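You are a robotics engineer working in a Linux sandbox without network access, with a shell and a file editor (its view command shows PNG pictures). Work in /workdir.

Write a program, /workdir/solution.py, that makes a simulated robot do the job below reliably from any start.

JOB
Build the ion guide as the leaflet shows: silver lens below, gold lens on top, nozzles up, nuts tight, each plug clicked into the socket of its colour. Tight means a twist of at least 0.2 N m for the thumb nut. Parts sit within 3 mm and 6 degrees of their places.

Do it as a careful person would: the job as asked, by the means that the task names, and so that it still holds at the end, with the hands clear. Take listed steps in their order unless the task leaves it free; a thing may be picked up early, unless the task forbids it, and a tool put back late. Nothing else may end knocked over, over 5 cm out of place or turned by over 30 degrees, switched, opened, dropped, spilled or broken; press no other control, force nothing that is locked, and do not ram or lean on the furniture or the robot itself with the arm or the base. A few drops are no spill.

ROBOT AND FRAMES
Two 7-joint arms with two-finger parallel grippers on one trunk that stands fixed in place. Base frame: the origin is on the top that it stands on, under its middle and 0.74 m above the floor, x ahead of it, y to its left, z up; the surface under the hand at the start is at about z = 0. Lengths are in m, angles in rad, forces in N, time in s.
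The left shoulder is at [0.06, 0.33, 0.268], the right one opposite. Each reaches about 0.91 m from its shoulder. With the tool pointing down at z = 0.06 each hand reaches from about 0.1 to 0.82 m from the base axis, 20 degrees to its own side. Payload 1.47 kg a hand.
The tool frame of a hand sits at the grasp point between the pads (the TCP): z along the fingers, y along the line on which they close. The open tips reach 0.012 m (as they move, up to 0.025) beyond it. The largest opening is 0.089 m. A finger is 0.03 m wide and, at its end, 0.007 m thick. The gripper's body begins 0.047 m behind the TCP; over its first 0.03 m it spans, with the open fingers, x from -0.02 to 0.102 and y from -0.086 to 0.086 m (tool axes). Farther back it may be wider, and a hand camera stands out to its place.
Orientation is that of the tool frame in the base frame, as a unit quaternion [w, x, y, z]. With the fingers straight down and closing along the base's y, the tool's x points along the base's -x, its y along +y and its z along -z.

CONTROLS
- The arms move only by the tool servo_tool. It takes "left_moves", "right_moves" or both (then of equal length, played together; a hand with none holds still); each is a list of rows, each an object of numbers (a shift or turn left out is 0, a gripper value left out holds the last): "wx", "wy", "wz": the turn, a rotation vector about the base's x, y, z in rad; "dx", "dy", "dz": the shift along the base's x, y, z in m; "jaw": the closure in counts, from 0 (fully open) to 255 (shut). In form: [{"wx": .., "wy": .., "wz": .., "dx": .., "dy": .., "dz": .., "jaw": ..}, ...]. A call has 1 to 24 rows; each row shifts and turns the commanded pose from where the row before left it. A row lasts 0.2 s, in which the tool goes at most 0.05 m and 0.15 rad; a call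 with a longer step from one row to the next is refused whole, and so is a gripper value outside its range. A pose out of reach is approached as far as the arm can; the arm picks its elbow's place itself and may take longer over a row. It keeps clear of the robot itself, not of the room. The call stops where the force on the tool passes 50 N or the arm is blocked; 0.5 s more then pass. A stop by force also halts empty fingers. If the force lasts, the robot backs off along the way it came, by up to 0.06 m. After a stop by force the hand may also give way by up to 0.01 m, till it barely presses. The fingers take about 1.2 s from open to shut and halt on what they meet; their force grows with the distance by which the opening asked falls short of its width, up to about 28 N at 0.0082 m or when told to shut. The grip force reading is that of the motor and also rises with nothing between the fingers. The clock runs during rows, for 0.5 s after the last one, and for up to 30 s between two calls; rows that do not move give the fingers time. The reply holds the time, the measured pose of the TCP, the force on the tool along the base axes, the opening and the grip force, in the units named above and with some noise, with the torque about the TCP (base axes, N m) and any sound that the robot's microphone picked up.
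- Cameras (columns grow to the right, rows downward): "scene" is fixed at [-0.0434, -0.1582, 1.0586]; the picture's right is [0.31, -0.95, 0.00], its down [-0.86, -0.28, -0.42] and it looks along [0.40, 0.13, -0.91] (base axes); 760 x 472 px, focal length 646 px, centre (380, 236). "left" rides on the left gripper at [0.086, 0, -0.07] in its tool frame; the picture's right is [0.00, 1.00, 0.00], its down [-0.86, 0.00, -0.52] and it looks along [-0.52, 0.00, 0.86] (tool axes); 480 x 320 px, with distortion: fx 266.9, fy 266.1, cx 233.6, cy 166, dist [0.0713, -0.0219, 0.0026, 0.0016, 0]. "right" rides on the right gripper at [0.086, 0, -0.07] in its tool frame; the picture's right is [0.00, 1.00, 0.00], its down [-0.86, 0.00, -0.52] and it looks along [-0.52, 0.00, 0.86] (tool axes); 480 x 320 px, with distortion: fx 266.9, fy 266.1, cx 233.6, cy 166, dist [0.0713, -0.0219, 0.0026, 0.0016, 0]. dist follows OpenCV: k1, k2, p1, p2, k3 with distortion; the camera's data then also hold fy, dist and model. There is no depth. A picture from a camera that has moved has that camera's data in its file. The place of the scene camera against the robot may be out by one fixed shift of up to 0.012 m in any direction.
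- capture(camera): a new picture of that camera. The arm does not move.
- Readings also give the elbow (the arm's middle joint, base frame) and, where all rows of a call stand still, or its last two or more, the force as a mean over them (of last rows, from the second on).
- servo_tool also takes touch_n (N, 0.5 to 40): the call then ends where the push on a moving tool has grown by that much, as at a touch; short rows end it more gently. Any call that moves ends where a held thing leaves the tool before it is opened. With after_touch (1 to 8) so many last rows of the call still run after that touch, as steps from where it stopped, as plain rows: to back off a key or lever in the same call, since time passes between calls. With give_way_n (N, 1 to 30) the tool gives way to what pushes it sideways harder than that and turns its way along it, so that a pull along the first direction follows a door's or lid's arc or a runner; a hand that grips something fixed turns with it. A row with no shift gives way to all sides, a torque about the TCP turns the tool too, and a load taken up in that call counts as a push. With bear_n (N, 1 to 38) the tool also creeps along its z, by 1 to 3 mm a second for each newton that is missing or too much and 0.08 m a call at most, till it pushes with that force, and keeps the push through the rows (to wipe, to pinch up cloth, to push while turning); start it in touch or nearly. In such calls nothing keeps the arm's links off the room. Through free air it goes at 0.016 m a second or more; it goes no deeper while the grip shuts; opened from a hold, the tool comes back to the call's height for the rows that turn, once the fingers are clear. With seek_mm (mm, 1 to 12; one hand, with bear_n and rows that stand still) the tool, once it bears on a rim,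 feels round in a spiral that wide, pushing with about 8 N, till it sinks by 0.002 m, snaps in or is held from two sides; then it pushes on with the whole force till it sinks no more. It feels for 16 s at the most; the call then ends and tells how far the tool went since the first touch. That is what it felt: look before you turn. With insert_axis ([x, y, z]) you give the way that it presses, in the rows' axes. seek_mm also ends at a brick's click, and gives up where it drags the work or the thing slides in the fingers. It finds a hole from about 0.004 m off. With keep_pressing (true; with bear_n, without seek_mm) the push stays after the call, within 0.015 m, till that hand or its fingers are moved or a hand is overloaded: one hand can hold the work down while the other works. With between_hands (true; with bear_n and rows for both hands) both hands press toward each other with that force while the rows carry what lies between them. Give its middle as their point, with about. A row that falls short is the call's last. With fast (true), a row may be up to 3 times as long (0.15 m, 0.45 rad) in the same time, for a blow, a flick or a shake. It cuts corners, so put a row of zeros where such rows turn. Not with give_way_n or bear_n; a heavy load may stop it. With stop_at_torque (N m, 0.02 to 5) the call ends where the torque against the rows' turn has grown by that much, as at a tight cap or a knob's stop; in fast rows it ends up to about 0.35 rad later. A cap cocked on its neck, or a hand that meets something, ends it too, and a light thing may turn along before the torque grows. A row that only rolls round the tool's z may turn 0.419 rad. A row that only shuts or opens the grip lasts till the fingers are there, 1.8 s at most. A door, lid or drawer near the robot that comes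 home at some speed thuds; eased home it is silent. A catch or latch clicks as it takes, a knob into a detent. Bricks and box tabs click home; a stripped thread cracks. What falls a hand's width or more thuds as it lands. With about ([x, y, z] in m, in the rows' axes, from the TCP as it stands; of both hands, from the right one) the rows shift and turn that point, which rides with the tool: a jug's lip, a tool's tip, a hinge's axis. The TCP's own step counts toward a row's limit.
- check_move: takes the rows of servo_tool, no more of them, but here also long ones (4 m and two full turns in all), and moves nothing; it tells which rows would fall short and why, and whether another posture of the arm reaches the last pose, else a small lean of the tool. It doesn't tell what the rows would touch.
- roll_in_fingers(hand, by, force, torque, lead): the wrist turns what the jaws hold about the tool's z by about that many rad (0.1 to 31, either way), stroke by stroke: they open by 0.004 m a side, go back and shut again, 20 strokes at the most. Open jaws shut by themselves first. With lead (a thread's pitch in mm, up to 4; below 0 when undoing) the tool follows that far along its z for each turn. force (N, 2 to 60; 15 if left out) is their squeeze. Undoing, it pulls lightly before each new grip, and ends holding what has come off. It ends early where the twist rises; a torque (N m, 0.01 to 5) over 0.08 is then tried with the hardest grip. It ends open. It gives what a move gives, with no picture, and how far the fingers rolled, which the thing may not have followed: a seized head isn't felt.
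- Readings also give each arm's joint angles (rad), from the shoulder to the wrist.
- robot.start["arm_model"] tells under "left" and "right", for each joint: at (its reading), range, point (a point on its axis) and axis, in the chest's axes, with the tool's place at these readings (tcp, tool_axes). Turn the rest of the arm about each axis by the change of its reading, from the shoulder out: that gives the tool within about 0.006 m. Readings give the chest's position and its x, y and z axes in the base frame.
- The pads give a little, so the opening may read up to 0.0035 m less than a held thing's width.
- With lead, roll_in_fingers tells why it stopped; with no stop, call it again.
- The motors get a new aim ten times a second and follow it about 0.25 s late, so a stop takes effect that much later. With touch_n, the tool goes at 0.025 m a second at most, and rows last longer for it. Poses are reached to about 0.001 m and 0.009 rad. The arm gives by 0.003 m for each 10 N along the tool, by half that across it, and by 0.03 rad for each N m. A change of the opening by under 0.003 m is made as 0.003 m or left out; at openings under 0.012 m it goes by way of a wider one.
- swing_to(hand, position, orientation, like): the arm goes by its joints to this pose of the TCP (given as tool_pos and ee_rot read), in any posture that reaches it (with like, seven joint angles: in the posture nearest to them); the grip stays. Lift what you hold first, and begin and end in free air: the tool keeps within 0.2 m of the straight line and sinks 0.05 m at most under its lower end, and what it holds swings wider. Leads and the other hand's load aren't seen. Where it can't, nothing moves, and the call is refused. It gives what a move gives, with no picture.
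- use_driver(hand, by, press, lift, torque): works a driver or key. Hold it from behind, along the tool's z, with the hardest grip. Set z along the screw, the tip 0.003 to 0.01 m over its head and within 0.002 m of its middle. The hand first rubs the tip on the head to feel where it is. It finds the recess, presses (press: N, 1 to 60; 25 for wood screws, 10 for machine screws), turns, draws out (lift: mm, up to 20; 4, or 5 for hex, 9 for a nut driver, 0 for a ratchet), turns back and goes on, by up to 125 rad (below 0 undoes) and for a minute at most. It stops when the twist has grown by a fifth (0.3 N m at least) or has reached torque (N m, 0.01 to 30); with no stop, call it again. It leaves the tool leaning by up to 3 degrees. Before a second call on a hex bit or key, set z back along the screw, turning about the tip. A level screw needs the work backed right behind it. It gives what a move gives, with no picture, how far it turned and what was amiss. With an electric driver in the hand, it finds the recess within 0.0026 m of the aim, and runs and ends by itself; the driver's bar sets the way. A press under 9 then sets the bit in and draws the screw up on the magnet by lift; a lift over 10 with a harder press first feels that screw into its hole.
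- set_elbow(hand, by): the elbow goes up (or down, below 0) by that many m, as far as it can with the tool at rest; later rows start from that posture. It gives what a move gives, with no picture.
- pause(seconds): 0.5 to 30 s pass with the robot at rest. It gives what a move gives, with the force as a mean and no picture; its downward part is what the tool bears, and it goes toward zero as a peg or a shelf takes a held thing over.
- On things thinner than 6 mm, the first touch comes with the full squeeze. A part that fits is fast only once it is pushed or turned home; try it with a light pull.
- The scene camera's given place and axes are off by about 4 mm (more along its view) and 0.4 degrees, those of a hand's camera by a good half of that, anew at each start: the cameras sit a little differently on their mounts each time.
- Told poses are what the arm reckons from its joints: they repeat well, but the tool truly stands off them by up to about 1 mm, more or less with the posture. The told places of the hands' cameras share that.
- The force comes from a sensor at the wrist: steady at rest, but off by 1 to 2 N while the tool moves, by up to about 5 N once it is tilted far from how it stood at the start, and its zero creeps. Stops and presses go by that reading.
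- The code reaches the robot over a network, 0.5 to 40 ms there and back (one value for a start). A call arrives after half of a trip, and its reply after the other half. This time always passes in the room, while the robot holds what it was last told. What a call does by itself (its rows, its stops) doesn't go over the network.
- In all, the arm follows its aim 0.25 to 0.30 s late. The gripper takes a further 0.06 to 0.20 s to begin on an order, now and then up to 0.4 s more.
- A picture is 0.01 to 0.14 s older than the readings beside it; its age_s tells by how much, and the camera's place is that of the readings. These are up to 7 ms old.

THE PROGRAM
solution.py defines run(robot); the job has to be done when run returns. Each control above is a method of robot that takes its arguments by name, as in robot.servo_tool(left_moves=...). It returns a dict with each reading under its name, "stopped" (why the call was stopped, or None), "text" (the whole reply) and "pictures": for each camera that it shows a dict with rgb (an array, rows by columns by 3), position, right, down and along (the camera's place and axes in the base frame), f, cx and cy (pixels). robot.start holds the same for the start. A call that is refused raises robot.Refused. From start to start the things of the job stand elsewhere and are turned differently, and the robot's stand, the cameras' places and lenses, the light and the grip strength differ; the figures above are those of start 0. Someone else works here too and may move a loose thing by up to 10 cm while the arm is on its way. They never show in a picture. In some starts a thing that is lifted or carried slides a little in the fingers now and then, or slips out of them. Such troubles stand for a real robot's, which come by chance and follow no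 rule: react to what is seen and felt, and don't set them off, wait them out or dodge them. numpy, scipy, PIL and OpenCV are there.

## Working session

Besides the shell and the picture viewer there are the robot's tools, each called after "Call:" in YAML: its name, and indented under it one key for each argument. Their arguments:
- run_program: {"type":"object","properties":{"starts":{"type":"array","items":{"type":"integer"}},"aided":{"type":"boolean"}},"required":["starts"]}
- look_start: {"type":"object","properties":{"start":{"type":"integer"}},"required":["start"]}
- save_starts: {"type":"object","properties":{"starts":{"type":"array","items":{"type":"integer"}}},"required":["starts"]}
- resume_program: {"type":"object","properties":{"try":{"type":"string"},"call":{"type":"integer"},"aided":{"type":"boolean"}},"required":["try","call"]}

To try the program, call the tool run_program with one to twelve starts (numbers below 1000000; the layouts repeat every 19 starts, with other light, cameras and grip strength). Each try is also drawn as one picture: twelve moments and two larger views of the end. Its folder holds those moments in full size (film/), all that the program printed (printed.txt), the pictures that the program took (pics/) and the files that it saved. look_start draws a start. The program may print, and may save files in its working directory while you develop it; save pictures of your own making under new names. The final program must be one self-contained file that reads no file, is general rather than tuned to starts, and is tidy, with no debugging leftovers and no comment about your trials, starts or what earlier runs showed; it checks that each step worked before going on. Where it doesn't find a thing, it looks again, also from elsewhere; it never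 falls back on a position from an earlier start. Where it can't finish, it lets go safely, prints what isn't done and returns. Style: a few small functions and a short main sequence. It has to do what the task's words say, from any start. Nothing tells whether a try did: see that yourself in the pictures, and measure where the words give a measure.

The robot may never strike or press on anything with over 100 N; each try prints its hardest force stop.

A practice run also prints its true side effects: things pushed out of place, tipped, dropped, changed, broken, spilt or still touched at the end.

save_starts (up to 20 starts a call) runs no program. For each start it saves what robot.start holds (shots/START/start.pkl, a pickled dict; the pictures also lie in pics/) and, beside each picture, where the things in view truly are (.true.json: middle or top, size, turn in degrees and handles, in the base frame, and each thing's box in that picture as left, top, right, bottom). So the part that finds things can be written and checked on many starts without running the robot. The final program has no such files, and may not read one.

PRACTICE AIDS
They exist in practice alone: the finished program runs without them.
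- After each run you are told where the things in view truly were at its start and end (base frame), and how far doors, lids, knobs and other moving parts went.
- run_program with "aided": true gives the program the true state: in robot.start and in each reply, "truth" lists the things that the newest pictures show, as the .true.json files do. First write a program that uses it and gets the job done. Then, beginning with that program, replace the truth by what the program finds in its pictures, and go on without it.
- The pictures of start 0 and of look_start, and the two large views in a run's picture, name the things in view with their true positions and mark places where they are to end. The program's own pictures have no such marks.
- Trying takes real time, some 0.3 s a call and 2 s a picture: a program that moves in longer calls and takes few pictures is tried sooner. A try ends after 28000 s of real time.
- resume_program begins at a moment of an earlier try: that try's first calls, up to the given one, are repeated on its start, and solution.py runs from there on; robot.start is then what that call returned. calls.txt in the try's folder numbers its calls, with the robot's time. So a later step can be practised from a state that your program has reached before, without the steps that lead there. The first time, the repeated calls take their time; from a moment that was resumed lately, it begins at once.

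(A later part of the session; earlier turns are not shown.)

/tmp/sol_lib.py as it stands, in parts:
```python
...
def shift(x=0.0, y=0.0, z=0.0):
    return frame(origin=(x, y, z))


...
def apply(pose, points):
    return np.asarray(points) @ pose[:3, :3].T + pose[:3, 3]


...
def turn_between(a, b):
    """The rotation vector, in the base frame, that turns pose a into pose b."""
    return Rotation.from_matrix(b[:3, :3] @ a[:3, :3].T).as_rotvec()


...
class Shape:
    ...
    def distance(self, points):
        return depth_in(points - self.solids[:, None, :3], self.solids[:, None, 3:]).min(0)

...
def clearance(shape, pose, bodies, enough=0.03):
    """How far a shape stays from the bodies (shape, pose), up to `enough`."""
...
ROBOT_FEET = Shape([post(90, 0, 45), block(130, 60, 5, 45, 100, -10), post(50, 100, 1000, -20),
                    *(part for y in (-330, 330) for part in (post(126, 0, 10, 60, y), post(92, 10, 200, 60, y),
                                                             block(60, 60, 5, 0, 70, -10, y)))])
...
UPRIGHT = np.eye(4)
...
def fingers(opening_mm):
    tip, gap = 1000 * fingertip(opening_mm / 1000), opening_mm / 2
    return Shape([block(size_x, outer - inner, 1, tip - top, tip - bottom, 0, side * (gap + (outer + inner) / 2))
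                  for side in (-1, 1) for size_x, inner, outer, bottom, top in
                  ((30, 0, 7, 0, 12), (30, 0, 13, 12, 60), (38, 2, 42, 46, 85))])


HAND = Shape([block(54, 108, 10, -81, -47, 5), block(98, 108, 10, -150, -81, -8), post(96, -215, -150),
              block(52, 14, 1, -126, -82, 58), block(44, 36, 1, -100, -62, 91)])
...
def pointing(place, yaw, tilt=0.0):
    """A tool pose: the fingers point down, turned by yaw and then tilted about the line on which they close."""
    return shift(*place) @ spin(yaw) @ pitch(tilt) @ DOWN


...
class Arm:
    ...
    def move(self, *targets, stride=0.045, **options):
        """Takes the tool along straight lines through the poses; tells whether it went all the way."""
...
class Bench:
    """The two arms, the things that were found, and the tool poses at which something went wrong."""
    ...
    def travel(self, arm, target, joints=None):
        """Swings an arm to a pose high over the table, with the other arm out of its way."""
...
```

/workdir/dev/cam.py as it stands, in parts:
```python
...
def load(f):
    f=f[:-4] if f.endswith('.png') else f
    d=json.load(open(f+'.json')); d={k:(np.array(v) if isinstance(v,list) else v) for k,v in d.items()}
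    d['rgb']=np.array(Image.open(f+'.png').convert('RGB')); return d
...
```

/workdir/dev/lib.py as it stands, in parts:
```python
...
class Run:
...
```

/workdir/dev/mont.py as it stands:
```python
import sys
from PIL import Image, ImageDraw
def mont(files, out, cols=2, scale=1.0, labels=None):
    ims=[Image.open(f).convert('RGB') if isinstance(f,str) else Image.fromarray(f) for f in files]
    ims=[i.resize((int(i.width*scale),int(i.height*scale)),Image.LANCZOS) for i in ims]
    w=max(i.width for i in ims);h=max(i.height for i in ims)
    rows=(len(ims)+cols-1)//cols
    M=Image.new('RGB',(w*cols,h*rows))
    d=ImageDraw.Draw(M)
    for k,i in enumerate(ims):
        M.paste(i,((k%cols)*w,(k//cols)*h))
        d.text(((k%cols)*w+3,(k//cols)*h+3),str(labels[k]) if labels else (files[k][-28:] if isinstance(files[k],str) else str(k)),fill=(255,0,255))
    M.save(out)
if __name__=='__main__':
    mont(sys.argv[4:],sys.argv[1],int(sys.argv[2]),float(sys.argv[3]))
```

```bash
cd /workdir; cat dev/hooks.py dev/lib.py dev/brief.py dev/build.py
```

```text
# ---- dev hooks
import pickle, time, os, traceback, re
np.set_printoptions(precision=4, suppress=True, linewidth=200)
LOG = open('log.txt', 'w'); STATE = {'n': 0, 'clock': 0, 'truth': [], 'caps': 0}
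TN = {'guide flange':'flange','entrance lens':'silver lens','exit lens':'gold lens','rod yoke':'yoke','lens spacer':'spacer','pole rod':'rod','thumb nut':'nut','red shorting plug':'red plug','blue shorting plug':'blue plug','plug stand':'stand','rod stand':'rack','ion guide leaflet':'leaflet','lens rest':'tray'}
def log(*a): print('%d %.0f' % (STATE['n'], STATE['clock']), *a, file=LOG, flush=True)
class Spy:
    def __init__(s, robot): s._r = robot; s.start = robot.start; s.Refused = robot.Refused
    def __getattr__(s, name):
        f = getattr(s._r, name)
        def call(**k):
            STATE['n'] += 1
            try: r = f(**k)
            except s._r.Refused as e:
                log('   REFUSED', name, str(e)[:200]); raise
            STATE['clock'] = r.get('clock', STATE['clock'])
            if name == 'capture': STATE['truth'] = r.get('truth', []); STATE['caps'] += 1; return r
            h = k.get('hand') or ('left' if 'left_moves' in k else 'right' if 'right_moves' in k else None)
            if h:
                rows = k.get(h + '_moves', []); o = {a: b for a, b in k.items() if 'moves' not in a and a not in ('hand', 'position', 'orientation', 'like')}
                d = np.array([[x.get(c, 0) for c in ('dx', 'dy', 'dz')] for x in rows]).sum(0) * 1000 if rows else ''
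                extra = {a: b for a, b in r.items() if not a.startswith(('left_', 'right_', 'chest')) and a not in ('text', 'pictures', 'clock', 'stopped', 'truth') and 'allow a turn' not in a and 'head pan' not in a}
                log('   .', name[:5], h[0], np.round(d, 1) if rows else '', rows[0].get('jaw', '') if rows else '', o or '', '->', np.round(np.array(r[h + '_tool_pos']) * 1000, 1), 'F', r[h + '_contact_force'], 'Tz', r[h + '_ft_torque'][2], 'w', r[h + '_opening'], re.sub(r'stopped in row \d+ \(\w+ hand\): ', 'STOP ', r['stopped'] or '').replace('the force on the tool changed by as much as was asked', 'touch').split(';')[0][:90], extra or '')
            return r
        return call
def truth_of(kind, pose):
    c = apply(pose, SHAPES[kind].middle); T = [t for t in STATE['truth'] if TN.get(t['name']) == kind]
    if not T: return ''
    t = min(T, key=lambda t: length(c - t['centre']))
    return 'err %s tilt %s yaw %s' % (np.round((c - t['centre']) * 1000, 1), t['tilt'], t['yaw'])
def wrapf(name, before=None, after=None):
    f = globals()[name]
    def g(*a, **k):
        t0 = time.process_time(); m = before(*a, **k) if before else None
        r = f(*a, **k)
        if after: after(r, m, time.process_time() - t0, *a, **k)
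        return r
    globals()[name] = g
def rv(a, b): return np.round(turn_between(a, b), 3)
wrapf('measure', None, lambda r, m, t, bench, thing, *a, **k: STATE.get('quiet') or log('  measure', thing.kind, 'q %.2f' % r[1], 'moved', np.round((r[0] - thing.pose)[:3, 3] * 1000, 1), rv(thing.pose, r[0]), truth_of(thing.kind, r[0]), ))
wrapf('measure_held', lambda part, v: part.offset.copy(), lambda r, m, t, part, v: log('  held', part.kind, 'q %.2f' % r, 'moved', np.round((apply(part.offset, part.shape.middle) - apply(m, part.shape.middle)) * 1000, 1), rv(m, part.offset), truth_of(part.kind, part.pose), ))
wrapf('discover', lambda *a, **k: STATE.update(quiet=1), lambda r, m, t, bench, kind, *a, **k: (STATE.update(quiet=0), log(' discover', kind, '%.1fs' % t, [np.round(x.pose[:2, 3], 3).tolist() for x in r])))
def desc(w): return '%s c%.1f tilt %.2f at %s J%s' % (w.arm.side, w.cost, np.arctan2(w.tool[2, 0], -w.tool[2, 2]), np.round(w.tool[:3, 3], 3), np.round(w.joints, 1))
for nm in ('pick', 'set_down', 'mount'): wrapf(nm, lambda bench, part, way, *a, nm=nm: log(nm.upper(), part.kind, desc(way)))
def save_state(bench, tag):
    R = [a.robot for a in bench.arms]
    for a in bench.arms: a.robot = None
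    pickle.dump(flatten(bench), open('state_%s.pkl' % tag, 'wb'))
    for a, r in zip(bench.arms, R): a.robot = r
def flatten(bench):
    objs = [*bench.arms, *bench.things]; ix = lambda o: None if o is None else [o is x for x in objs].index(True)
    return dict(arms=[{k: v for k, v in vars(a).items() if k not in ('robot', 'load')} for a in bench.arms],
                things=[(t.kind, t.offset, ix(t.carrier), t.mounted) for t in bench.things], n=STATE['n'])
def unflatten(d, robot):
    bench = Bench.__new__(Bench); bench.arms = []; bench.mishaps = []; bench.attempt = (None, None)
    for v in d['arms']:
        a = Arm.__new__(Arm); vars(a).update(v); a.robot = robot; a.load = None; bench.arms.append(a)
    bench.things = [Thing(k, o) for k, o, c, m in d['things']]; objs = [*bench.arms, *bench.things]
    for t, (k, o, c, m) in zip(bench.things, d['things']): t.carrier = None if c is None else objs[c]; t.mounted = m
    return bench
wrapf('install', lambda bench, kind, *a: (log('STEP', kind), save_state(bench, '%04d' % STATE['n'])))
def save_views(bench, views, kinds):
    if len(kinds) > 5: REC['survey'] = [(v.n, v.camera) for v in views]
wrapf('take_stock', save_views)
wrapf('calibrate', lambda b, arm, f: arm.mount.copy(), lambda r, m, t, b, arm, f: log('CAL', arm.side, np.round((inverse(m) @ arm.mount)[:3, 3] * 1000, 1), rv(m, arm.mount), truth_of('flange', f.pose)))
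REC = {'views': {}, 'calls': []}
_look = Arm.look
def look(self):
    v = _look(self); v.n = STATE['caps']
    REC['views'][v.n] = dict(call=STATE['n'], side=self.side, tool=v.tool, opening=self.opening, tint=self.tint, truth=STATE['truth'])
    return v
Arm.look = look
def rec(name, thing, views, bench=None, **k):
    REC['calls'].append(dict(name=name, n=STATE['n'], kind=thing.kind, pose=thing.pose, offset=thing.offset.copy(), views=[v.n for v in views], cameras=[v.camera for v in views],
        things=bench and [(t.kind, t.pose if t.carrier not in bench.arms else None, t.offset, t is thing) for t in bench.things], **k))
wrapf('measure', lambda bench, thing, views, *a, **k: STATE.get('quiet') or rec('measure', thing, views, bench, args=a))
wrapf('measure_held', lambda part, views: rec('held', part, views))
wrapf('recover', lambda b, e: log('RECOVER', repr(e)))
real_run = run
def run(robot):
    try: real_run(Spy(robot))
    except Exception as e:
        log(traceback.format_exc()); print('FAILED', repr(e)[:100])
    log('END'); pickle.dump(REC, open('rec.pkl', 'wb'))
import sys,glob,json,pickle,time
sys.path.insert(0,'/workdir/dev')
from build import build
exec(compile(build(out='/tmp/sol_lib.py'),'/tmp/sol_lib.py','exec'))
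from cam import load
from mont import mont
np.set_printoptions(precision=4,suppress=True,linewidth=170)
def draw(view,bodies,scale=3,crop=None,col=(255,0,255),self_only=False):
    im=cv2.resize(view.rgb.astype(np.uint8),None,fx=scale,fy=scale,interpolation=cv2.INTER_CUBIC)
    allp=[]
    for sh,po in bodies:
        _,px,_=view.outline(sh,po); allp.append(px)
        for u in px: cv2.circle(im,tuple(np.round((u+.5)*scale-.5).astype(int)),1 if scale>2 else 0,col,-1)
    if crop:
        px=np.vstack(allp); c=((px.min(0)+px.max(0))/2*scale).astype(int) if len(px) else np.array([240,160])*scale
        im=cv2.getRectSubPix(im,crop,tuple(map(float,c)))
    return im
def tpose(t,z=None):
    p=shift(t['centre'][0],t['centre'][1],t['foot_top_z'][0] if z is None else z)@spin(np.radians(t['yaw']))
    if 'plug' in t['name'] and 'stand' not in t['name']:
        p=shift(*t['centre'])@spin(np.radians(t['yaw']))@pitch(-np.pi/2)@shift(0,0,-0.0165)
    return p
NAMES={'guide flange':'flange','entrance lens':'silver lens','exit lens':'gold lens','rod yoke':'yoke','lens spacer':'spacer','pole rod':'rod','thumb nut':'nut','red shorting plug':'red plug','blue shorting plug':'blue plug','plug stand':'stand','rod stand':'rack','ion guide leaflet':'leaflet','lens rest':'tray'}
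def survey(i):
    return pickle.load(open(glob.glob('/workdir/runs/01[12]_start%d/survey.pkl'%(19+i))[0],'rb'))
MOUNT = shift(0.0857, 0, -0.0705) @ pitch(-0.5432) @ spin(np.pi / 2)
FLAT=[.005,.005,.002,.01,.01,.1]

def hview(pic,opening=.089,corr=np.eye(4)):
    tool=camera_pose(pic)@inverse(MOUNT); return View(pic,tool,MOUNT@corr,[(fingers(round(opening*1000)),tool)])

def sviews(i):
    pics,truth=survey(i); V=[]
    for h in('left','right'):
        W=[hview(p[3]) for p in pics if p[0]==h]
        for v in W: v.blockers.append((ROBOT_FEET,np.eye(4))); v.hand=h
        t=table_tint(W)
        for v in W: v.balance(t)
        V+=W
    return V,truth
class Run:
    def __init__(s,d):
        s.d=d if d.startswith('/') else '/workdir/runs/'+d; s.R=pickle.load(open(s.d+'/rec.pkl','rb')); s.F=[f for f in sorted(glob.glob(s.d+'/pics/*.png'),key=lambda f:int(f.split('/')[-1].split('_')[0])) if '/000_' not in f]
        s.calls=s.R['calls']
    def view(s,n,camera):
        r=s.R['views'][n]; v=View(load(s.F[n-1]),r['tool'],inverse(r['tool'])@camera,[(ROBOT_FEET,UPRIGHT),(fingers(round(1000*r['opening'])),r['tool'])]); v.truth=r['truth']; v.side=r['side']
        if r['tint'] is not None: v.balance(r['tint'])
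        return v
    def views(s,c): return [s.view(n,cam) for n,cam in zip(c['views'],c['cameras'])]
    def at(s,n,name=None): return [c for c in s.calls if c['n']==n and name in(None,c['name'])]
import sys,re
# brief.py runs/X [from_call to_call] : compact log
for d in [a for a in sys.argv[1:] if not a.isdigit()]:
    R=[int(a) for a in sys.argv[1:] if a.isdigit()]; print('==',d)
    for l in open(d+'/log.txt'):
        m=re.match(r'(\d+) ',l)
        if R and (not m or not R[0]<=int(m[1])<=R[1]): continue
        if not R and (' . ' in l and 'touch' not in l and 'heard' not in l and 'STOP' not in l or 'discover' in l or 'STEP' in l or not m and not l.startswith(('Setback','Missing','  File'))and 'Error' not in l): continue
        l=re.sub(r'\s+',' ',l).replace('[ ','[').replace(' ]',']').replace("{'touch_n': ",'t').replace('-0. ','0 ').replace('0. ','0 ').replace('-0.]','0]').replace(', ',' ')
        print(l[:210])
import glob,sys
def build(extra=(),out='/workdir/solution.py'):
    s=''.join(open(f).read() for f in sorted(glob.glob('/workdir/src/*.py')))
    for e in extra: s+='\n\n'+open(e).read()
    open(out,'w').write(s); return s
if __name__=='__main__': print(len(build(sys.argv[1:]).splitlines()),'lines')
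```

```bash
cd /workdir && ls runs | tail -20; ls runs/016_start3 runs/016_start3/film; python dev/brief.py runs/016_start3 | cut -c1-170 | tail -40
```

```text
011_start28
012_start29
012_start30
012_start31
012_start32
012_start33
012_start34
012_start35
012_start36
012_start37
013_start7
014_start24
014_start30
014_start31
014_start36
015_start1
015_start3
016_start1
016_start3
016_start7
runs/016_start3:
calls.txt
film
film.png
log.txt
pics
printed.txt
rec.pkl
solution.py
state_0105.pkl
state_0141.pkl
state_0288.pkl
state_0316.pkl
state_0373.pkl
state_0401.pkl
state_0465.pkl
state_0492.pkl
state_0519.pkl

runs/016_start3/film:
00_0s.png
01_26s.png
02_60s.png
03_85s.png
04_109s.png
05_167s.png
06_208s.png
07_286s.png
08_361s.png
09_459s.png
10_628s.png
11_676s.png
485 604 held rod q 0.61 moved [-0.7 0.1 0.1] [0 0.009 0.] err [-0.2 0.1 1.5] tilt 0 yaw -42.0 
485 604 measure yoke q 0.93 moved [-1. 0.1 0.4] [0 0.001 -0.001] err [-0.1 0.5 0.7] tilt 0 yaw 93.0 
487 607 . servo r [0 0 -10.] t6} -> [293.1 40.9 163.1] F [0.5 0.8 -1.9] Tz -0.01 w 0.0076 
488 608 . servo r [0 0 -6.1] t10} -> [293.8 42.3 161.6] F [0.8 0.7 3.9] Tz -0.02 w 0.0076 
491 610 measure rod q 0.58 moved [-0.2 0.1 -0.5] [-0.001 -0.006 0] err [-0.9 0.5 0.3] tilt 1 yaw -42.0 
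492 612 PICK rod right c0.7 tilt 0.00 at [0.385 -0.263 0.128] J[0.2 -0.5 0 2. 0 1.6 -0.1] 
497 619 measure rod q 0.65 moved [-0.6 -0.3 0] [0 0 0] err [0.7 0.8 0] tilt 0 yaw -104.0 
499 621 . servo r [0 0 -25.] t7} -> [384.3 -263.1 127.8] F [0.6 0.7 -0.2] Tz 0.0 w 0.0224 
501 624 MOUNT rod right c1.9 tilt 0.00 at [0.315 0.041 0.161] J[0.9 -0.1 0.1 1.7 0 1.5 0.9] 
508 630 held rod q 0.71 moved [0.8 0.2 0.1] [-0.001 0.032 0.] err [-0.6 1.2 0] tilt 2 yaw -117.0 
508 630 measure flange q 0.86 moved [0.3 0.2 -0.3] [-0.003 -0.001 -0.003] err [-0.1 1.6 0.1] tilt 0 yaw -87.0 
512 633 held rod q 0.61 moved [-0.4 0.2 -0.4] [-0.002 0.016 0.] err [-1.7 0.4 1.1] tilt 1 yaw -114.0 
512 633 measure yoke q 0.83 moved [-0.5 0.1 -0.1] [0 -0.001 0.004] err [-0.3 0.9 0.4] tilt 1 yaw 93.0 
514 636 . servo r [0 0 -10.] t6} -> [316.9 42.1 163.] F [0.7 0.9 -1.6] Tz 0.01 w 0.0081 
515 637 . servo r [0 0 -4.3] t10} -> [317.8 42.3 160.8] F [0.3 -0.1 2.5] Tz -0.01 w 0.0081 
518 640 measure rod q 0.64 moved [0.2 -0.4 -0.2] [0.002 -0.002 0.] err [-1.5 0.5 0.2] tilt 0 yaw -114.0 
519 641 PICK rod right c0.8 tilt 0.00 at [0.397 -0.218 0.128] J[0.3 -0.4 0 2. 0 1.6 0.] 
524 647 measure rod q 0.61 moved [-1. 0 0] [0 0 0] err [-0.5 0.7 0.] tilt 0 yaw -104.0 
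526 649 . servo r [0 0 -25.] t7} -> [395.3 -218.1 127.7] F [0.6 0.8 0.0] Tz -0.01 w 0.0219 
528 652 . servo r [0 0 256.2] -> [395.1 -217.9 276.7] F [0.5 0.5 -0.4] Tz 0.0 w 0.0 STOP the held thing left the tool {'stopped in row 4 (right hand)': 'the held thing le
528 652 RECOVER Missing('the rod is not where it was') 
552 676 Traceback (most recent call last): 
 File "solution.py" line 1167 in install 
 File "solution.py" line 1147 in bring 
 File "solution.py" line 1225 in g 
 File "solution.py" line 1039 in pick 
 File "solution.py" line 1014 in back_out 
 File "solution.py" line 605 in move 
 File "solution.py" line 596 in command 
 File "solution.py" line 1271 in run 
 File "solution.py" line 1188 in run 
 File "solution.py" line 1225 in g 
 File "solution.py" line 1170 in install 
 File "solution.py" line 1225 in g 
 File "solution.py" line 1181 in recover 
 File "solution.py" line 975 in find_again 
 File "solution.py" line 1225 in g 
 File "solution.py" line 464 in candidates 
KeyError: 'rod' 
552 676 END 
```

View /workdir/start0/pics/000_scene.png

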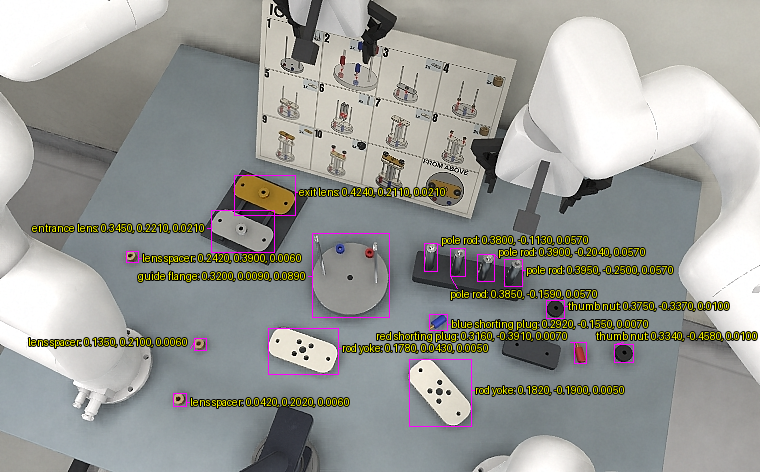

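```bash
cd /workdir && for r in 015_start1 015_start3 016_start1 016_start3 016_start7; do echo == $r; grep -n -B4 "left the tool" runs/$r/log.txt | cut -c1-190; grep -c "PICK" runs/$r/log.txt; done; cat runs/016_start3/printed.txt | tail -30 | cut -c1-250
```

```text
== 015_start1
2
== 015_start3
2
== 016_start1
6
== 016_start3
348-409 512   measure yoke q 0.95 moved [-0.2 -0.5  0.2] [ 0.001  0.    -0.001] err [-1.1  0.2  0.3] tilt 0 yaw -84.0
349-410 512    . servo l [ -0.2  -0.6 -24.8]   -> [ 93.4 -65.5  49.1] F [0.7, 0.4, -0.4] Tz 0.01 w 0.064  
350-411 514    . servo l [  0.   0. -25.]  {'touch_n': 7} -> [ 93.4 -66.   24.2] F [0.4, -0.3, 0.1] Tz 0.01 w 0.064  
351-412 516    . servo l [0 0 0] 255  -> [ 93.3 -65.8  24.3] F [0.7, 0.0, 0.0] Tz 0.01 w 0.05  
352:413 517    . servo l [  0.    0.  260.6]   -> [ 92.8 -65.5 197.1] F [0.5, -0.2, -0.3] Tz 0.0 w 0.0189 STOP the held thing left the tool {'stopped in row 5 (left hand)': 'the held thing l
--
445-524 647   measure rod q 0.61 moved [-1. -0. -0.] [-0.  0. -0.] err [-0.5  0.7  0. ] tilt 0 yaw -104.0
446-525 648    . servo r [ -1.   0. -25.]   -> [ 395.  -218.2  152.7] F [0.5, 0.8, -0.4] Tz -0.01 w 0.0219  
447-526 649    . servo r [  0.   0. -25.]  {'touch_n': 7} -> [ 395.3 -218.1  127.7] F [0.6, 0.8, 0.0] Tz -0.01 w 0.0219  
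448-527 651    . servo r [0 0 0] 255  -> [ 395.3 -218.1  127.6] F [0.4, 0.6, -0.1] Tz 0.0 w 0.0081  
449:528 652    . servo r [  0.    0.  256.2]   -> [ 395.1 -217.9  276.7] F [0.5, 0.5, -0.4] Tz 0.0 w 0.0 STOP the held thing left the tool {'stopped in row 4 (right hand)': 'the held thing l
16
== 016_start7
183-254 316   measure silver lens q 0.89 moved [-0.4  0.4  0.4] [ 0.     0.    -0.002] err [-0.6  0.5  1. ] tilt 0 yaw -89.0
184-255 317    . servo l [ -0.4   0.4 -24.6]   -> [335.7 291.7  65. ] F [0.0, -0.3, -0.1] Tz 0.01 w 0.0645  
185-256 319    . servo l [  0.   0. -25.]  {'touch_n': 7} -> [335.4 291.7  39.3] F [0.0, 0.0, -0.3] Tz 0.01 w 0.0645  
186-257 320    . servo l [0 0 0] 255  -> [335.3 291.5  39. ] F [0.1, 0.0, 0.0] Tz -0.01 w 0.05  
187:258 322    . servo l [  0.    0.  242.4]   -> [336.3 291.7 180.8] F [-0.2, 0.2, 0.5] Tz 0.01 w 0.0155 STOP the held thing left the tool {'stopped in row 4 (left hand)': 'the held thing l
--
322-418 530   measure rod q 0.75 moved [-0.4 -0.6 -0. ] [-0.001 -0.     0.   ] err [ 0.2 -0.7 -0.1] tilt 0 yaw -97.0
323-419 531    . servo r [ -0.4  -0.5 -25. ]   -> [ 378.9 -197.1  152.5] F [0.0, -0.4, 0.2] Tz 0.0 w 0.022  
324-420 533    . servo r [  0.   0. -25.]  {'touch_n': 7} -> [ 379.2 -196.4  127.8] F [-0.4, -0.1, 0.2] Tz -0.01 w 0.022  
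325-421 534    . servo r [0 0 0] 255  -> [ 379.3 -196.3  127.8] F [0.0, 0.0, 0.2] Tz -0.01 w 0.008  
326:422 535    . servo r [  0.    0.  256.4]   -> [ 378.3 -197.   297.2] F [-0.4, -0.8, -0.7] Tz -0.01 w 0.0 STOP the held thing left the tool {'stopped in row 5 (right hand)': 'the held thi
13
FAILED KeyError('rod')
```

View /workdir/runs/016_start3/film.png

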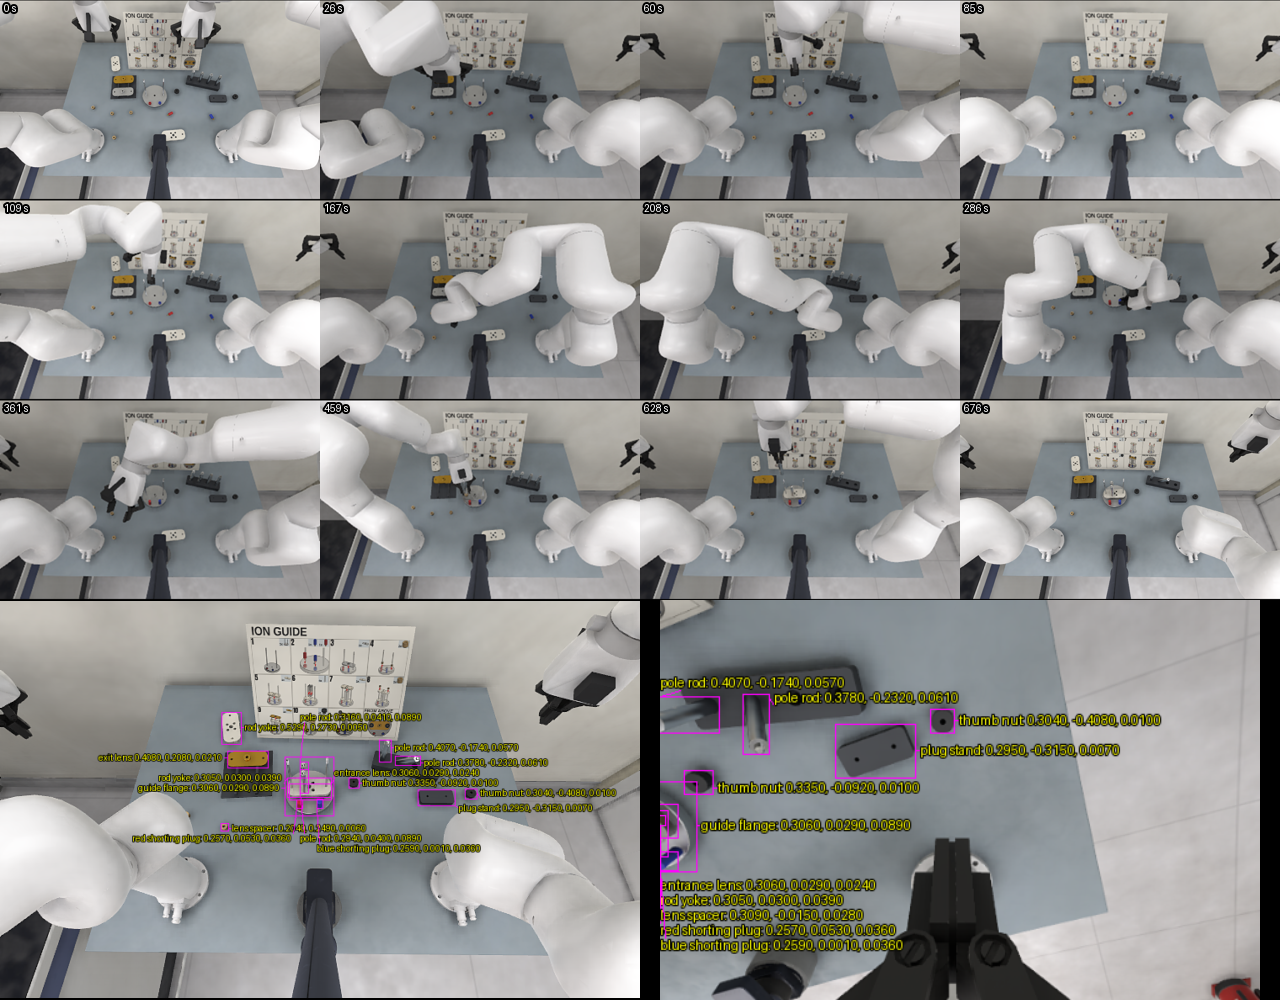

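```bash
cd /workdir && grep -E "PICK|MOUNT|SET_DOWN|RECOVER|REFUSED|out of reach|STOP" runs/016_start1/log.txt | cut -c1-260 | head -40; echo; grep -h -E "REFUSED|out of reach" runs/01[56]_start[37]/log.txt | cut -c1-200 | head -20; head -c 1500 runs/016_start1/calls.txt
```

```text
105 111 PICK red plug left c1.8 tilt 0.97 at [ 0.19  -0.406  0.028] J[ 0.7  0.7  0.8  1.5 -0.1  0.2 -0.5]
111 132    . servo l [  0.6   0.6 -25. ]   -> [ 189.1 -405.6   73.9] F [0.8, 0.3, 0.2] Tz -0.09 w 0.0281  {'left hand out of reach, approached as far as the arm can': "row 1 (row 1: the arm would meet the robot's body; short by 0.021 m and 0.017 rad)"}
111 132 RECOVER Setback('the left hand did not get through')
113 135    . servo l [ 42.3 -25.7 228.1]   -> [ 190.9 -405.8  130.6] F [1.0, 0.0, -0.1] Tz -0.11 w 0.036  {'left hand out of reach, approached as far as the arm can': 'row 3 (row 3: the arm would meet the other arm; short by 0.031 m and 0.0 rad)'}
113 135 PICK red plug right c2.1 tilt 0.97 at [ 0.19  -0.405  0.028] J[-0.7 -1.4  0.8  2.8 -0.1  1.4  1.4]
120 147    . servo r [ -0.7   0.1 -25. ]   -> [ 190.9 -404.5   74.5] F [0.4, -0.1, 1.2] Tz 0.05 w 0.0275  {'right hand out of reach, approached as far as the arm can': "row 1 (row 1: the arm would meet the robot's body; short by 0.021 m and 0.0 rad)"}
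120 147 RECOVER Setback('the right hand did not get through')
122 150 PICK red plug left c4.8 tilt 0.97 at [ 0.19  -0.405  0.028] J[ 0.7  0.7  0.8  1.5 -0.1  0.2 -0.5]
129 161    . servo l [  0.3   0.  -25. ]   -> [ 189.9 -404.7   74.1] F [0.5, 0.5, 0.3] Tz -0.04 w 0.0281  {'left hand out of reach, approached as far as the arm can': "row 1 (row 1: the arm would meet the robot's body; short by 0.022 m and 0.0 rad)"}
129 161 RECOVER Setback('the left hand did not get through')
131 163    . servo l [ 43.1 -25.1 227.9]   -> [ 190.3 -405.5  125.8] F [0.8, 0.4, 0.1] Tz -0.09 w 0.036  {'left hand out of reach, approached as far as the arm can': 'row 3 (row 3: the arm would meet the other arm; short by 0.035 m and 0.0 rad)'}
131 163 PICK red plug right c5.1 tilt 0.97 at [ 0.19  -0.405  0.028] J[-0.7 -1.4  0.8  2.8 -0.1  1.4  1.4]
138 175    . servo r [ -0.2   0.1 -25. ]   -> [ 190.1 -404.3   73.2] F [0.5, -0.1, 1.1] Tz 0.03 w 0.0275  {'right hand out of reach, approached as far as the arm can': "row 1 (row 1: the arm would meet the robot's body; short by 0.021 m and 0.0 rad)"}
138 175 RECOVER Setback('the right hand did not get through')
140 178 PICK red plug left c7.8 tilt 0.97 at [ 0.19  -0.405  0.028] J[ 0.7  0.7  0.8  1.5 -0.1  0.2 -0.5]
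147 190    . servo l [  0.1  -0.1 -25. ]   -> [ 189.5 -404.8   74.3] F [0.4, 0.4, 0.0] Tz -0.03 w 0.0281  {'left hand out of reach, approached as far as the arm can': "row 1 (row 1: the arm would meet the robot's body; short by 0.022 m and 0.0 rad)"}
147 190 RECOVER Setback('the left hand did not get through')
149 192    . servo l [ 43.3 -24.9 227.7]   -> [ 190.7 -405.3  126.1] F [0.4, 0.6, 0.1] Tz -0.03 w 0.036  {'left hand out of reach, approached as far as the arm can': 'row 3 (row 3: the arm would meet the other arm; short by 0.035 m and 0.0 rad)'}
149 192 PICK red plug right c8.1 tilt 0.97 at [ 0.19  -0.405  0.028] J[-0.7 -1.4  0.8  2.8 -0.1  1.4  1.4]
156 203    . servo r [ -0.6   0.1 -25. ]   -> [ 190.5 -404.5   73.9] F [0.6, 0.0, 1.0] Tz 0.03 w 0.0275  {'right hand out of reach, approached as far as the arm can': "row 1 (row 1: the arm would meet the robot's body; short by 0.021 m and 0.0 rad)"}
156 203 RECOVER Setback('the right hand did not get through')

116 137    REFUSED swing_to it found no way there; nothing moved
116 139    REFUSED swing_to it found no way there; nothing moved
319 363    . servo r [ -19.5   82.5 -206.2]   -> [ 98.6 168.  203.2] F [-0.4, 0.5, -0.4] Tz 0.02 w 0.0305  {'right hand out of reach, approached as far as the arm can': 'row 3 (row 3: the arm would me
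321 365    . servo r [  7.5 -32.6  82.8]   -> [ 98.6 168.  203.2] F [-0.4, 0.5, -0.6] Tz 0.02 w 0.0383  {'right hand out of reach, approached as far as the arm can': 'row 1 (row 1: the arm would meet 
322 365    REFUSED swing_to it found no way there; nothing moved
324 373    REFUSED swing_to it found no way there; nothing moved
325 373    REFUSED swing_to it found no way there; nothing moved
327 379    REFUSED swing_to it found no way there; nothing moved
333 395    . servo l [  2.2   0.3 -25. ]   -> [ 89.  221.8  69.1] F [0.6, -0.9, -0.3] Tz -0.09 w 0.0305  {'left hand out of reach, approached as far as the arm can': "row 1 (row 1: the arm would meet 
338 413    . servo l [  -9.4   89.4 -206.2]   -> [ 72.  208.9 107.1] F [0.0, 0.0, 0.2] Tz 0.0 w 0.0305  {'left hand out of reach, approached as far as the arm can': "row 5 (row 5: the arm would meet t
403 503    REFUSED swing_to it found no way there; nothing moved
107 128    REFUSED swing_to it found no way there; nothing moved
109 129    REFUSED swing_to it found no way there; nothing moved
124 156    REFUSED swing_to it found no way there; nothing moved
126 160    REFUSED swing_to it found no way there; nothing moved
348 445    REFUSED swing_to it found no way there; nothing moved
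1 0.8 s servo_tool
2 1.6 s servo_tool
3 5.3 s swing_to
4 9.1 s swing_to
5 10.1 s pause
6 10.1 s capture
7 11.9 s swing_to
8 12.9 s pause
9 12.9 s capture
10 14.6 s swing_to
11 15.6 s pause
12 15.6 s capture
13 17.1 s swing_to
14 18.1 s pause
15 18.1 s capture
16 19.6 s swing_to
17 20.6 s pause
18 20.6 s capture
19 22.1 s swing_to
20 23.1 s pause
21 23.1 s capture
22 25.1 s swing_to
23 26.1 s pause
24 26.1 s capture
25 28.3 s swing_to
26 29.3 s pause
27 29.3 s capture
28 30.8 s swing_to
29 32.5 s swing_to
30 33.5 s pause
31 33.5 s capture
32 35.3 s swing_to
33 36.3 s pause
34 36.3 s capture
35 38.0 s swing_to
36 39.0 s pause
37 39.0 s capture
38 41.2 s swing_to
39 42.3 s pause
40 42.3 s capture
41 44.6 s swing_to
42 45.6 s pause
43 45.6 s capture
44 47.1 s swing_to
45 48.1 s pause
46 48.1 s capture
47 50.1 s swing_to
48 51.1 s pause
49 51.1 s capture
50 53.3 s swing_to
51 54.3 s pause
52 54.4 s capture
53 59.3 s swing_to
54 60.2 s servo_tool
55 61.3 s pause
56 61.3 s capture
57 62.7 s servo_tool
58 63.7 s pause
59 63.8 s capture
60 65.5 s servo_tool
61 66.6 s pause
62 66.6 s capture
63 68.0 s servo_tool
64 69.0 s pause
65 69.0 s capture
66 70.8 s servo_tool
67 71.9 s pause
68 71.9 s capture
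69 73.9 s servo_tool
70 74.9 s pause
71 74.9 s capture
72 76.8 s servo_tool
73 77.8 s pause
74 77.8 s capture
75 79.6 s servo_tool
76 80.6 s pause
77 80.7 s capture
78 81.7 s servo_tool
79 85.5 s swing_to
80 88.9 s swing_to
81 89.9 s servo_tool
82 90.9 s pause
83 91.0 s capture
84 92.4 s se
```

```bash
cd /workdir && cat > /tmp/a.py <<'E'
exec(open('/workdir/dev/lib.py').read())
for d,calls in (('016_start1',[(111,[189.1,-405.6,73.9])]),('016_start3',[(333,[89,221.8,69.1])])):
    r=Run(d)
    for n,p in calls:
        v=[v for v in r.R['views'].values() if v['call']<=n][-1]
        t=v['tool'].copy(); t[:3,3]=np.array(p)/1000
        print(d,n,t)
        for z in (0,-.05,-.1,-.15,-.2,-.25): print(z,apply(t,[0,0,z]),ROBOT_FEET.distance(apply(t,[[0,0,z]])))
        print('hand',clearance(HAND,t,[(ROBOT_FEET,UPRIGHT)],.2),'fingers',clearance(fingers(28),t,[(ROBOT_FEET,UPRIGHT)],.2))
E
python /tmp/a.py; grep -E "^(31[6-9]|32[0-9]|33[0-9]|34[0-9]|35[0-2]) " runs/016_start3/log.txt | grep -E "PICK|SET_|out of reach" | sed 's/hand out of reach, approached as far as the arm can//' | cut -c1-230
```

```text
016_start1 111 [[-0.0936 -0.9866 -0.1338  0.1891]
 [-0.5578  0.1633 -0.8138 -0.4056]
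 [ 0.8247 -0.0016 -0.5656  0.0739]
 [ 0.      0.      0.      1.    ]]
0 [ 0.1891 -0.4056  0.0739] [0.1036]
-0.05 [ 0.1958 -0.3649  0.1022] [0.0942]
-0.1 [ 0.2025 -0.3242  0.1305] [0.0966]
-0.15 [ 0.2092 -0.2835  0.1587] [0.1102]
-0.2 [ 0.2159 -0.2428  0.187 ] [0.1326]
-0.25 [ 0.2225 -0.2022  0.2153] [0.1615]
hand 0.039607854182411584 fingers 0.03766525620048748
016_start3 333 [[-0.6959  0.0052 -0.7181  0.089 ]
 [ 0.0021  1.      0.0052  0.2218]
 [ 0.7181  0.0021 -0.6959  0.0691]
 [ 0.      0.      0.      1.    ]]
0 [0.089  0.2218 0.0691] [0.066]
-0.05 [0.1249 0.2215 0.1039] [0.0804]
-0.1 [0.1608 0.2213 0.1387] [0.1023]
-0.15 [0.1967 0.221  0.1735] [0.1288]
-0.2 [0.2326 0.2208 0.2083] [0.1585]
-0.25 [0.2685 0.2205 0.2431] [0.1944]
hand 0.02517410333912025 fingers 0.01546534447060495
316 350 PICK spacer right c0.8 tilt 0.80 at [0.087 0.218 0.03 ] J[ 1.6 -0.1 -0.4  2.2  0.8  1.1 -1.8]
319 363    . servo r [ -19.5   82.5 -206.2]   -> [ 98.6 168.  203.2] F [-0.4, 0.5, -0.4] Tz 0.02 w 0.0305  {'right ': 'row 3 (row 3: the arm would meet the other arm; short by 0.044 m and 0.0 rad)'}
321 365    . servo r [  7.5 -32.6  82.8]   -> [ 98.6 168.  203.2] F [-0.4, 0.5, -0.6] Tz 0.02 w 0.0383  {'right ': 'row 1 (row 1: the arm would meet the other arm; short by 0.025 m and 0.0 rad)'}
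321 365 PICK spacer right c0.8 tilt 0.80 at [0.069 0.22  0.03 ] J[ 1.5 -0.1  0.4  2.1 -0.8  1.3  1.9]
324 373 PICK spacer right c1.5 tilt 0.80 at [0.087 0.225 0.03 ] J[ 1.4  0.3 -0.3  1.6  0.7  1.8 -2.4]
327 379 PICK spacer left c2.2 tilt 0.80 at [0.088 0.223 0.03 ] J[ 1.9 -1.  -0.9  2.5  0.1  1.6 -1.8]
333 395    . servo l [  2.2   0.3 -25. ]   -> [ 89.  221.8  69.1] F [0.6, -0.9, -0.3] Tz -0.09 w 0.0305  {'left ': "row 1 (row 1: the arm would meet the robot's body; short by 0.015 m and 0.0 rad)"}
335 398 PICK spacer left c2.2 tilt 0.80 at [0.071 0.22  0.03 ] J[ 1.  -1.1  0.9  2.6 -0.1  1.6  1.7]
338 413    . servo l [  -9.4   89.4 -206.2]   -> [ 72.  208.9 107.1] F [0.0, 0.0, 0.2] Tz 0.0 w 0.0305  {'left ': "row 5 (row 5: the arm would meet the robot's body; short by 0.03 m and 0.0 rad)"}
340 416 PICK spacer left c0.9 tilt -0.60 at [0.082 0.218 0.031] J[ 1.3 -0.4  0.   2.3  0.   1.9  0. ]
```

```bash
cd /workdir && cat > dev/x_guard.py <<'E'
import pickle
def run(robot):
    b=Bench(robot); L,R=b.arms; out=[]
    for arm in b.arms: arm.move(shift(z=0.34 - arm.aim[2, 3]) @ arm.aim)
    def row(a,c): return dict(zip(("dx","dy","dz","wx","wy","wz"),np.r_[c[:3,3]-a[:3,3],turn_between(a,c)].tolist()))
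    for name,arm,pil,bearings in (('other',L,(0.06,-0.33),(0.3,1.0)),('mast',L,(-0.02,0),(0.0,1.0)),('own',R,(0.06,-0.33),(0.0,1.2))):
        for be in bearings:
            u=np.array([np.cos(be),np.sin(be),0]); p0=np.r_[pil,0.03]+0.26*u
            for yaw in (0,np.pi/2,np.pi,-np.pi/2):
                top=pointing([*p0[:2],0.25],be+yaw)
                try: b.travel(arm,top)
                except Setback: continue
                for tilt in (0,0.6,-0.6,0.97,-0.97):
                    a=pointing(p0,be+yaw,tilt)
                    rows=[row(arm.aim,a)]+[dict(dx=-0.01*u[0],dy=-0.01*u[1])]*22
                    r=robot.check_move(**{arm.side+'_moves':rows})
                    out.append((name,be,yaw,tilt,a,u,{k:v for k,v in r.items() if k!='pictures'}))
    pickle.dump(out,open('guard.pkl','wb'))
E
python dev/build.py dev/x_guard.py
```

```text
1208 lines
```

Call:
run_program:
  starts: [1]
  aided: true

```text
start 1: the program ran to its end; ended at 86 s after 145 calls; force stops 0; side effects: none; picture: runs/017_start1/film.png
truly, at the start (base frame, m): guide flange middle [0.283, -0.01, 0.089], turned -96.0 degrees; entrance lens middle [0.33, 0.185, 0.021], turned -90.0 degrees; exit lens middle [0.41, 0.185, 0.021], turned -90.0 degrees; rod yoke middle [0.2, 0.292, 0.005], turned 176.0 degrees; rod yoke middle [0.127, -0.215, 0.005], turned -9.0 degrees; lens spacer middle [0.252, 0.213, 0.006], turned 104.0 degrees; lens spacer middle [0.123, -0.027, 0.006], turned -173.0 degrees; lens spacer middle [0.184, 0.447, 0.006], turned 77.0 degrees; lens spacer middle [0.385, 0.006, 0.006], turned 53.0 degrees; pole rod middle [0.433, -0.142, 0.057], turned -102.0 degrees; pole rod middle [0.423, -0.187, 0.057], turned -102.0 degrees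; pole rod middle [0.413, -0.232, 0.057], turned -102.0 degrees; pole rod middle [0.403, -0.277, 0.057], turned -102.0 degrees; thumb nut middle [0.445, -0.393, 0.01], turned 66.0 degrees; thumb nut middle [0.25, -0.172, 0.01], turned -115.0 degrees; blue shorting plug middle [0.229, -0.258, 0.007], turned -33.0 degrees
truly, at the end (base frame, m): guide flange middle [0.283, -0.01, 0.089], turned -96.0 degrees; entrance lens middle [0.33, 0.185, 0.021], turned -90.0 degrees; exit lens middle [0.41, 0.185, 0.021], turned -90.0 degrees; rod yoke middle [0.2, 0.292, 0.005], turned 176.0 degrees; rod yoke middle [0.127, -0.215, 0.005], turned -9.0 degrees; lens spacer middle [0.252, 0.213, 0.006], turned 104.0 degrees; lens spacer middle [0.123, -0.027, 0.006], turned -173.0 degrees; lens spacer middle [0.184, 0.447, 0.006], turned 77.0 degrees; lens spacer middle [0.385, 0.006, 0.006], turned 53.0 degrees; pole rod middle [0.433, -0.142, 0.057], turned -102.0 degrees; pole rod middle [0.423, -0.187, 0.057], turned -102.0 degrees; pole rod middle [0.413, -0.232, 0.057], turned -102.0 degrees; pole rod middle [0.403, -0.277, 0.057], turned -102.0 degrees; thumb nut middle [0.445, -0.393, 0.01], turned 66.0 degrees; thumb nut middle [0.25, -0.172, 0.01], turned -115.0 degrees; red shorting plug middle [0.188, -0.424, 0.007], turned -98.0 degrees
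```

```bash
cd /workdir && cat > /tmp/a.py <<'E'
exec(open('/workdir/dev/lib.py').read())
import re
G=pickle.load(open('runs/017_start1/guard.pkl','rb'))
print(len(G)); print({k:(v if len(str(v))<500 else str(v)[:500]) for k,v in G[1][-1].items()})
E
python /tmp/a.py
```

```text
115
{'stopped': None, 'text': "left hand would fall short: row 16, 17, 18, 19, 20, 21, 22, 23 (row 16: the arm would meet the robot's body; short by 0.005 m and 0.0 rad; no clear posture reaches the last pose from here)", 'left hand would fall short': "row 16, 17, 18, 19, 20, 21, 22, 23 (row 16: the arm would meet the robot's body; short by 0.005 m and 0.0 rad; no clear posture reaches the last pose from here)", 'truth': "[{'name': 'guide flange', 'centre': [0.283, -0.01, 0.089], 'size': [0.132, 0.132, 0.178], 'yaw': -96.0, 'tilt': 0, 'foot_top_z': [0.0, 0.178]}, {'name': 'entrance lens', 'centre': [0.33, 0.185, 0.021], 'size': [0.114, 0.05, 0.012], 'yaw': -90.0, 'tilt': 0, 'foot_top_z': [0.015, 0.027]}, {'name': 'exit lens', 'centre': [0.41, 0.185, 0.021], 'size': [0.114, 0.05, 0.012], 'yaw': -90.0, 'tilt': 0, 'foot_top_z': [0.015, 0.027]}, {'name': 'rod yoke', 'centre': [0.2, 0.292, 0.005], 'size': [0.114, 0.05"}
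```

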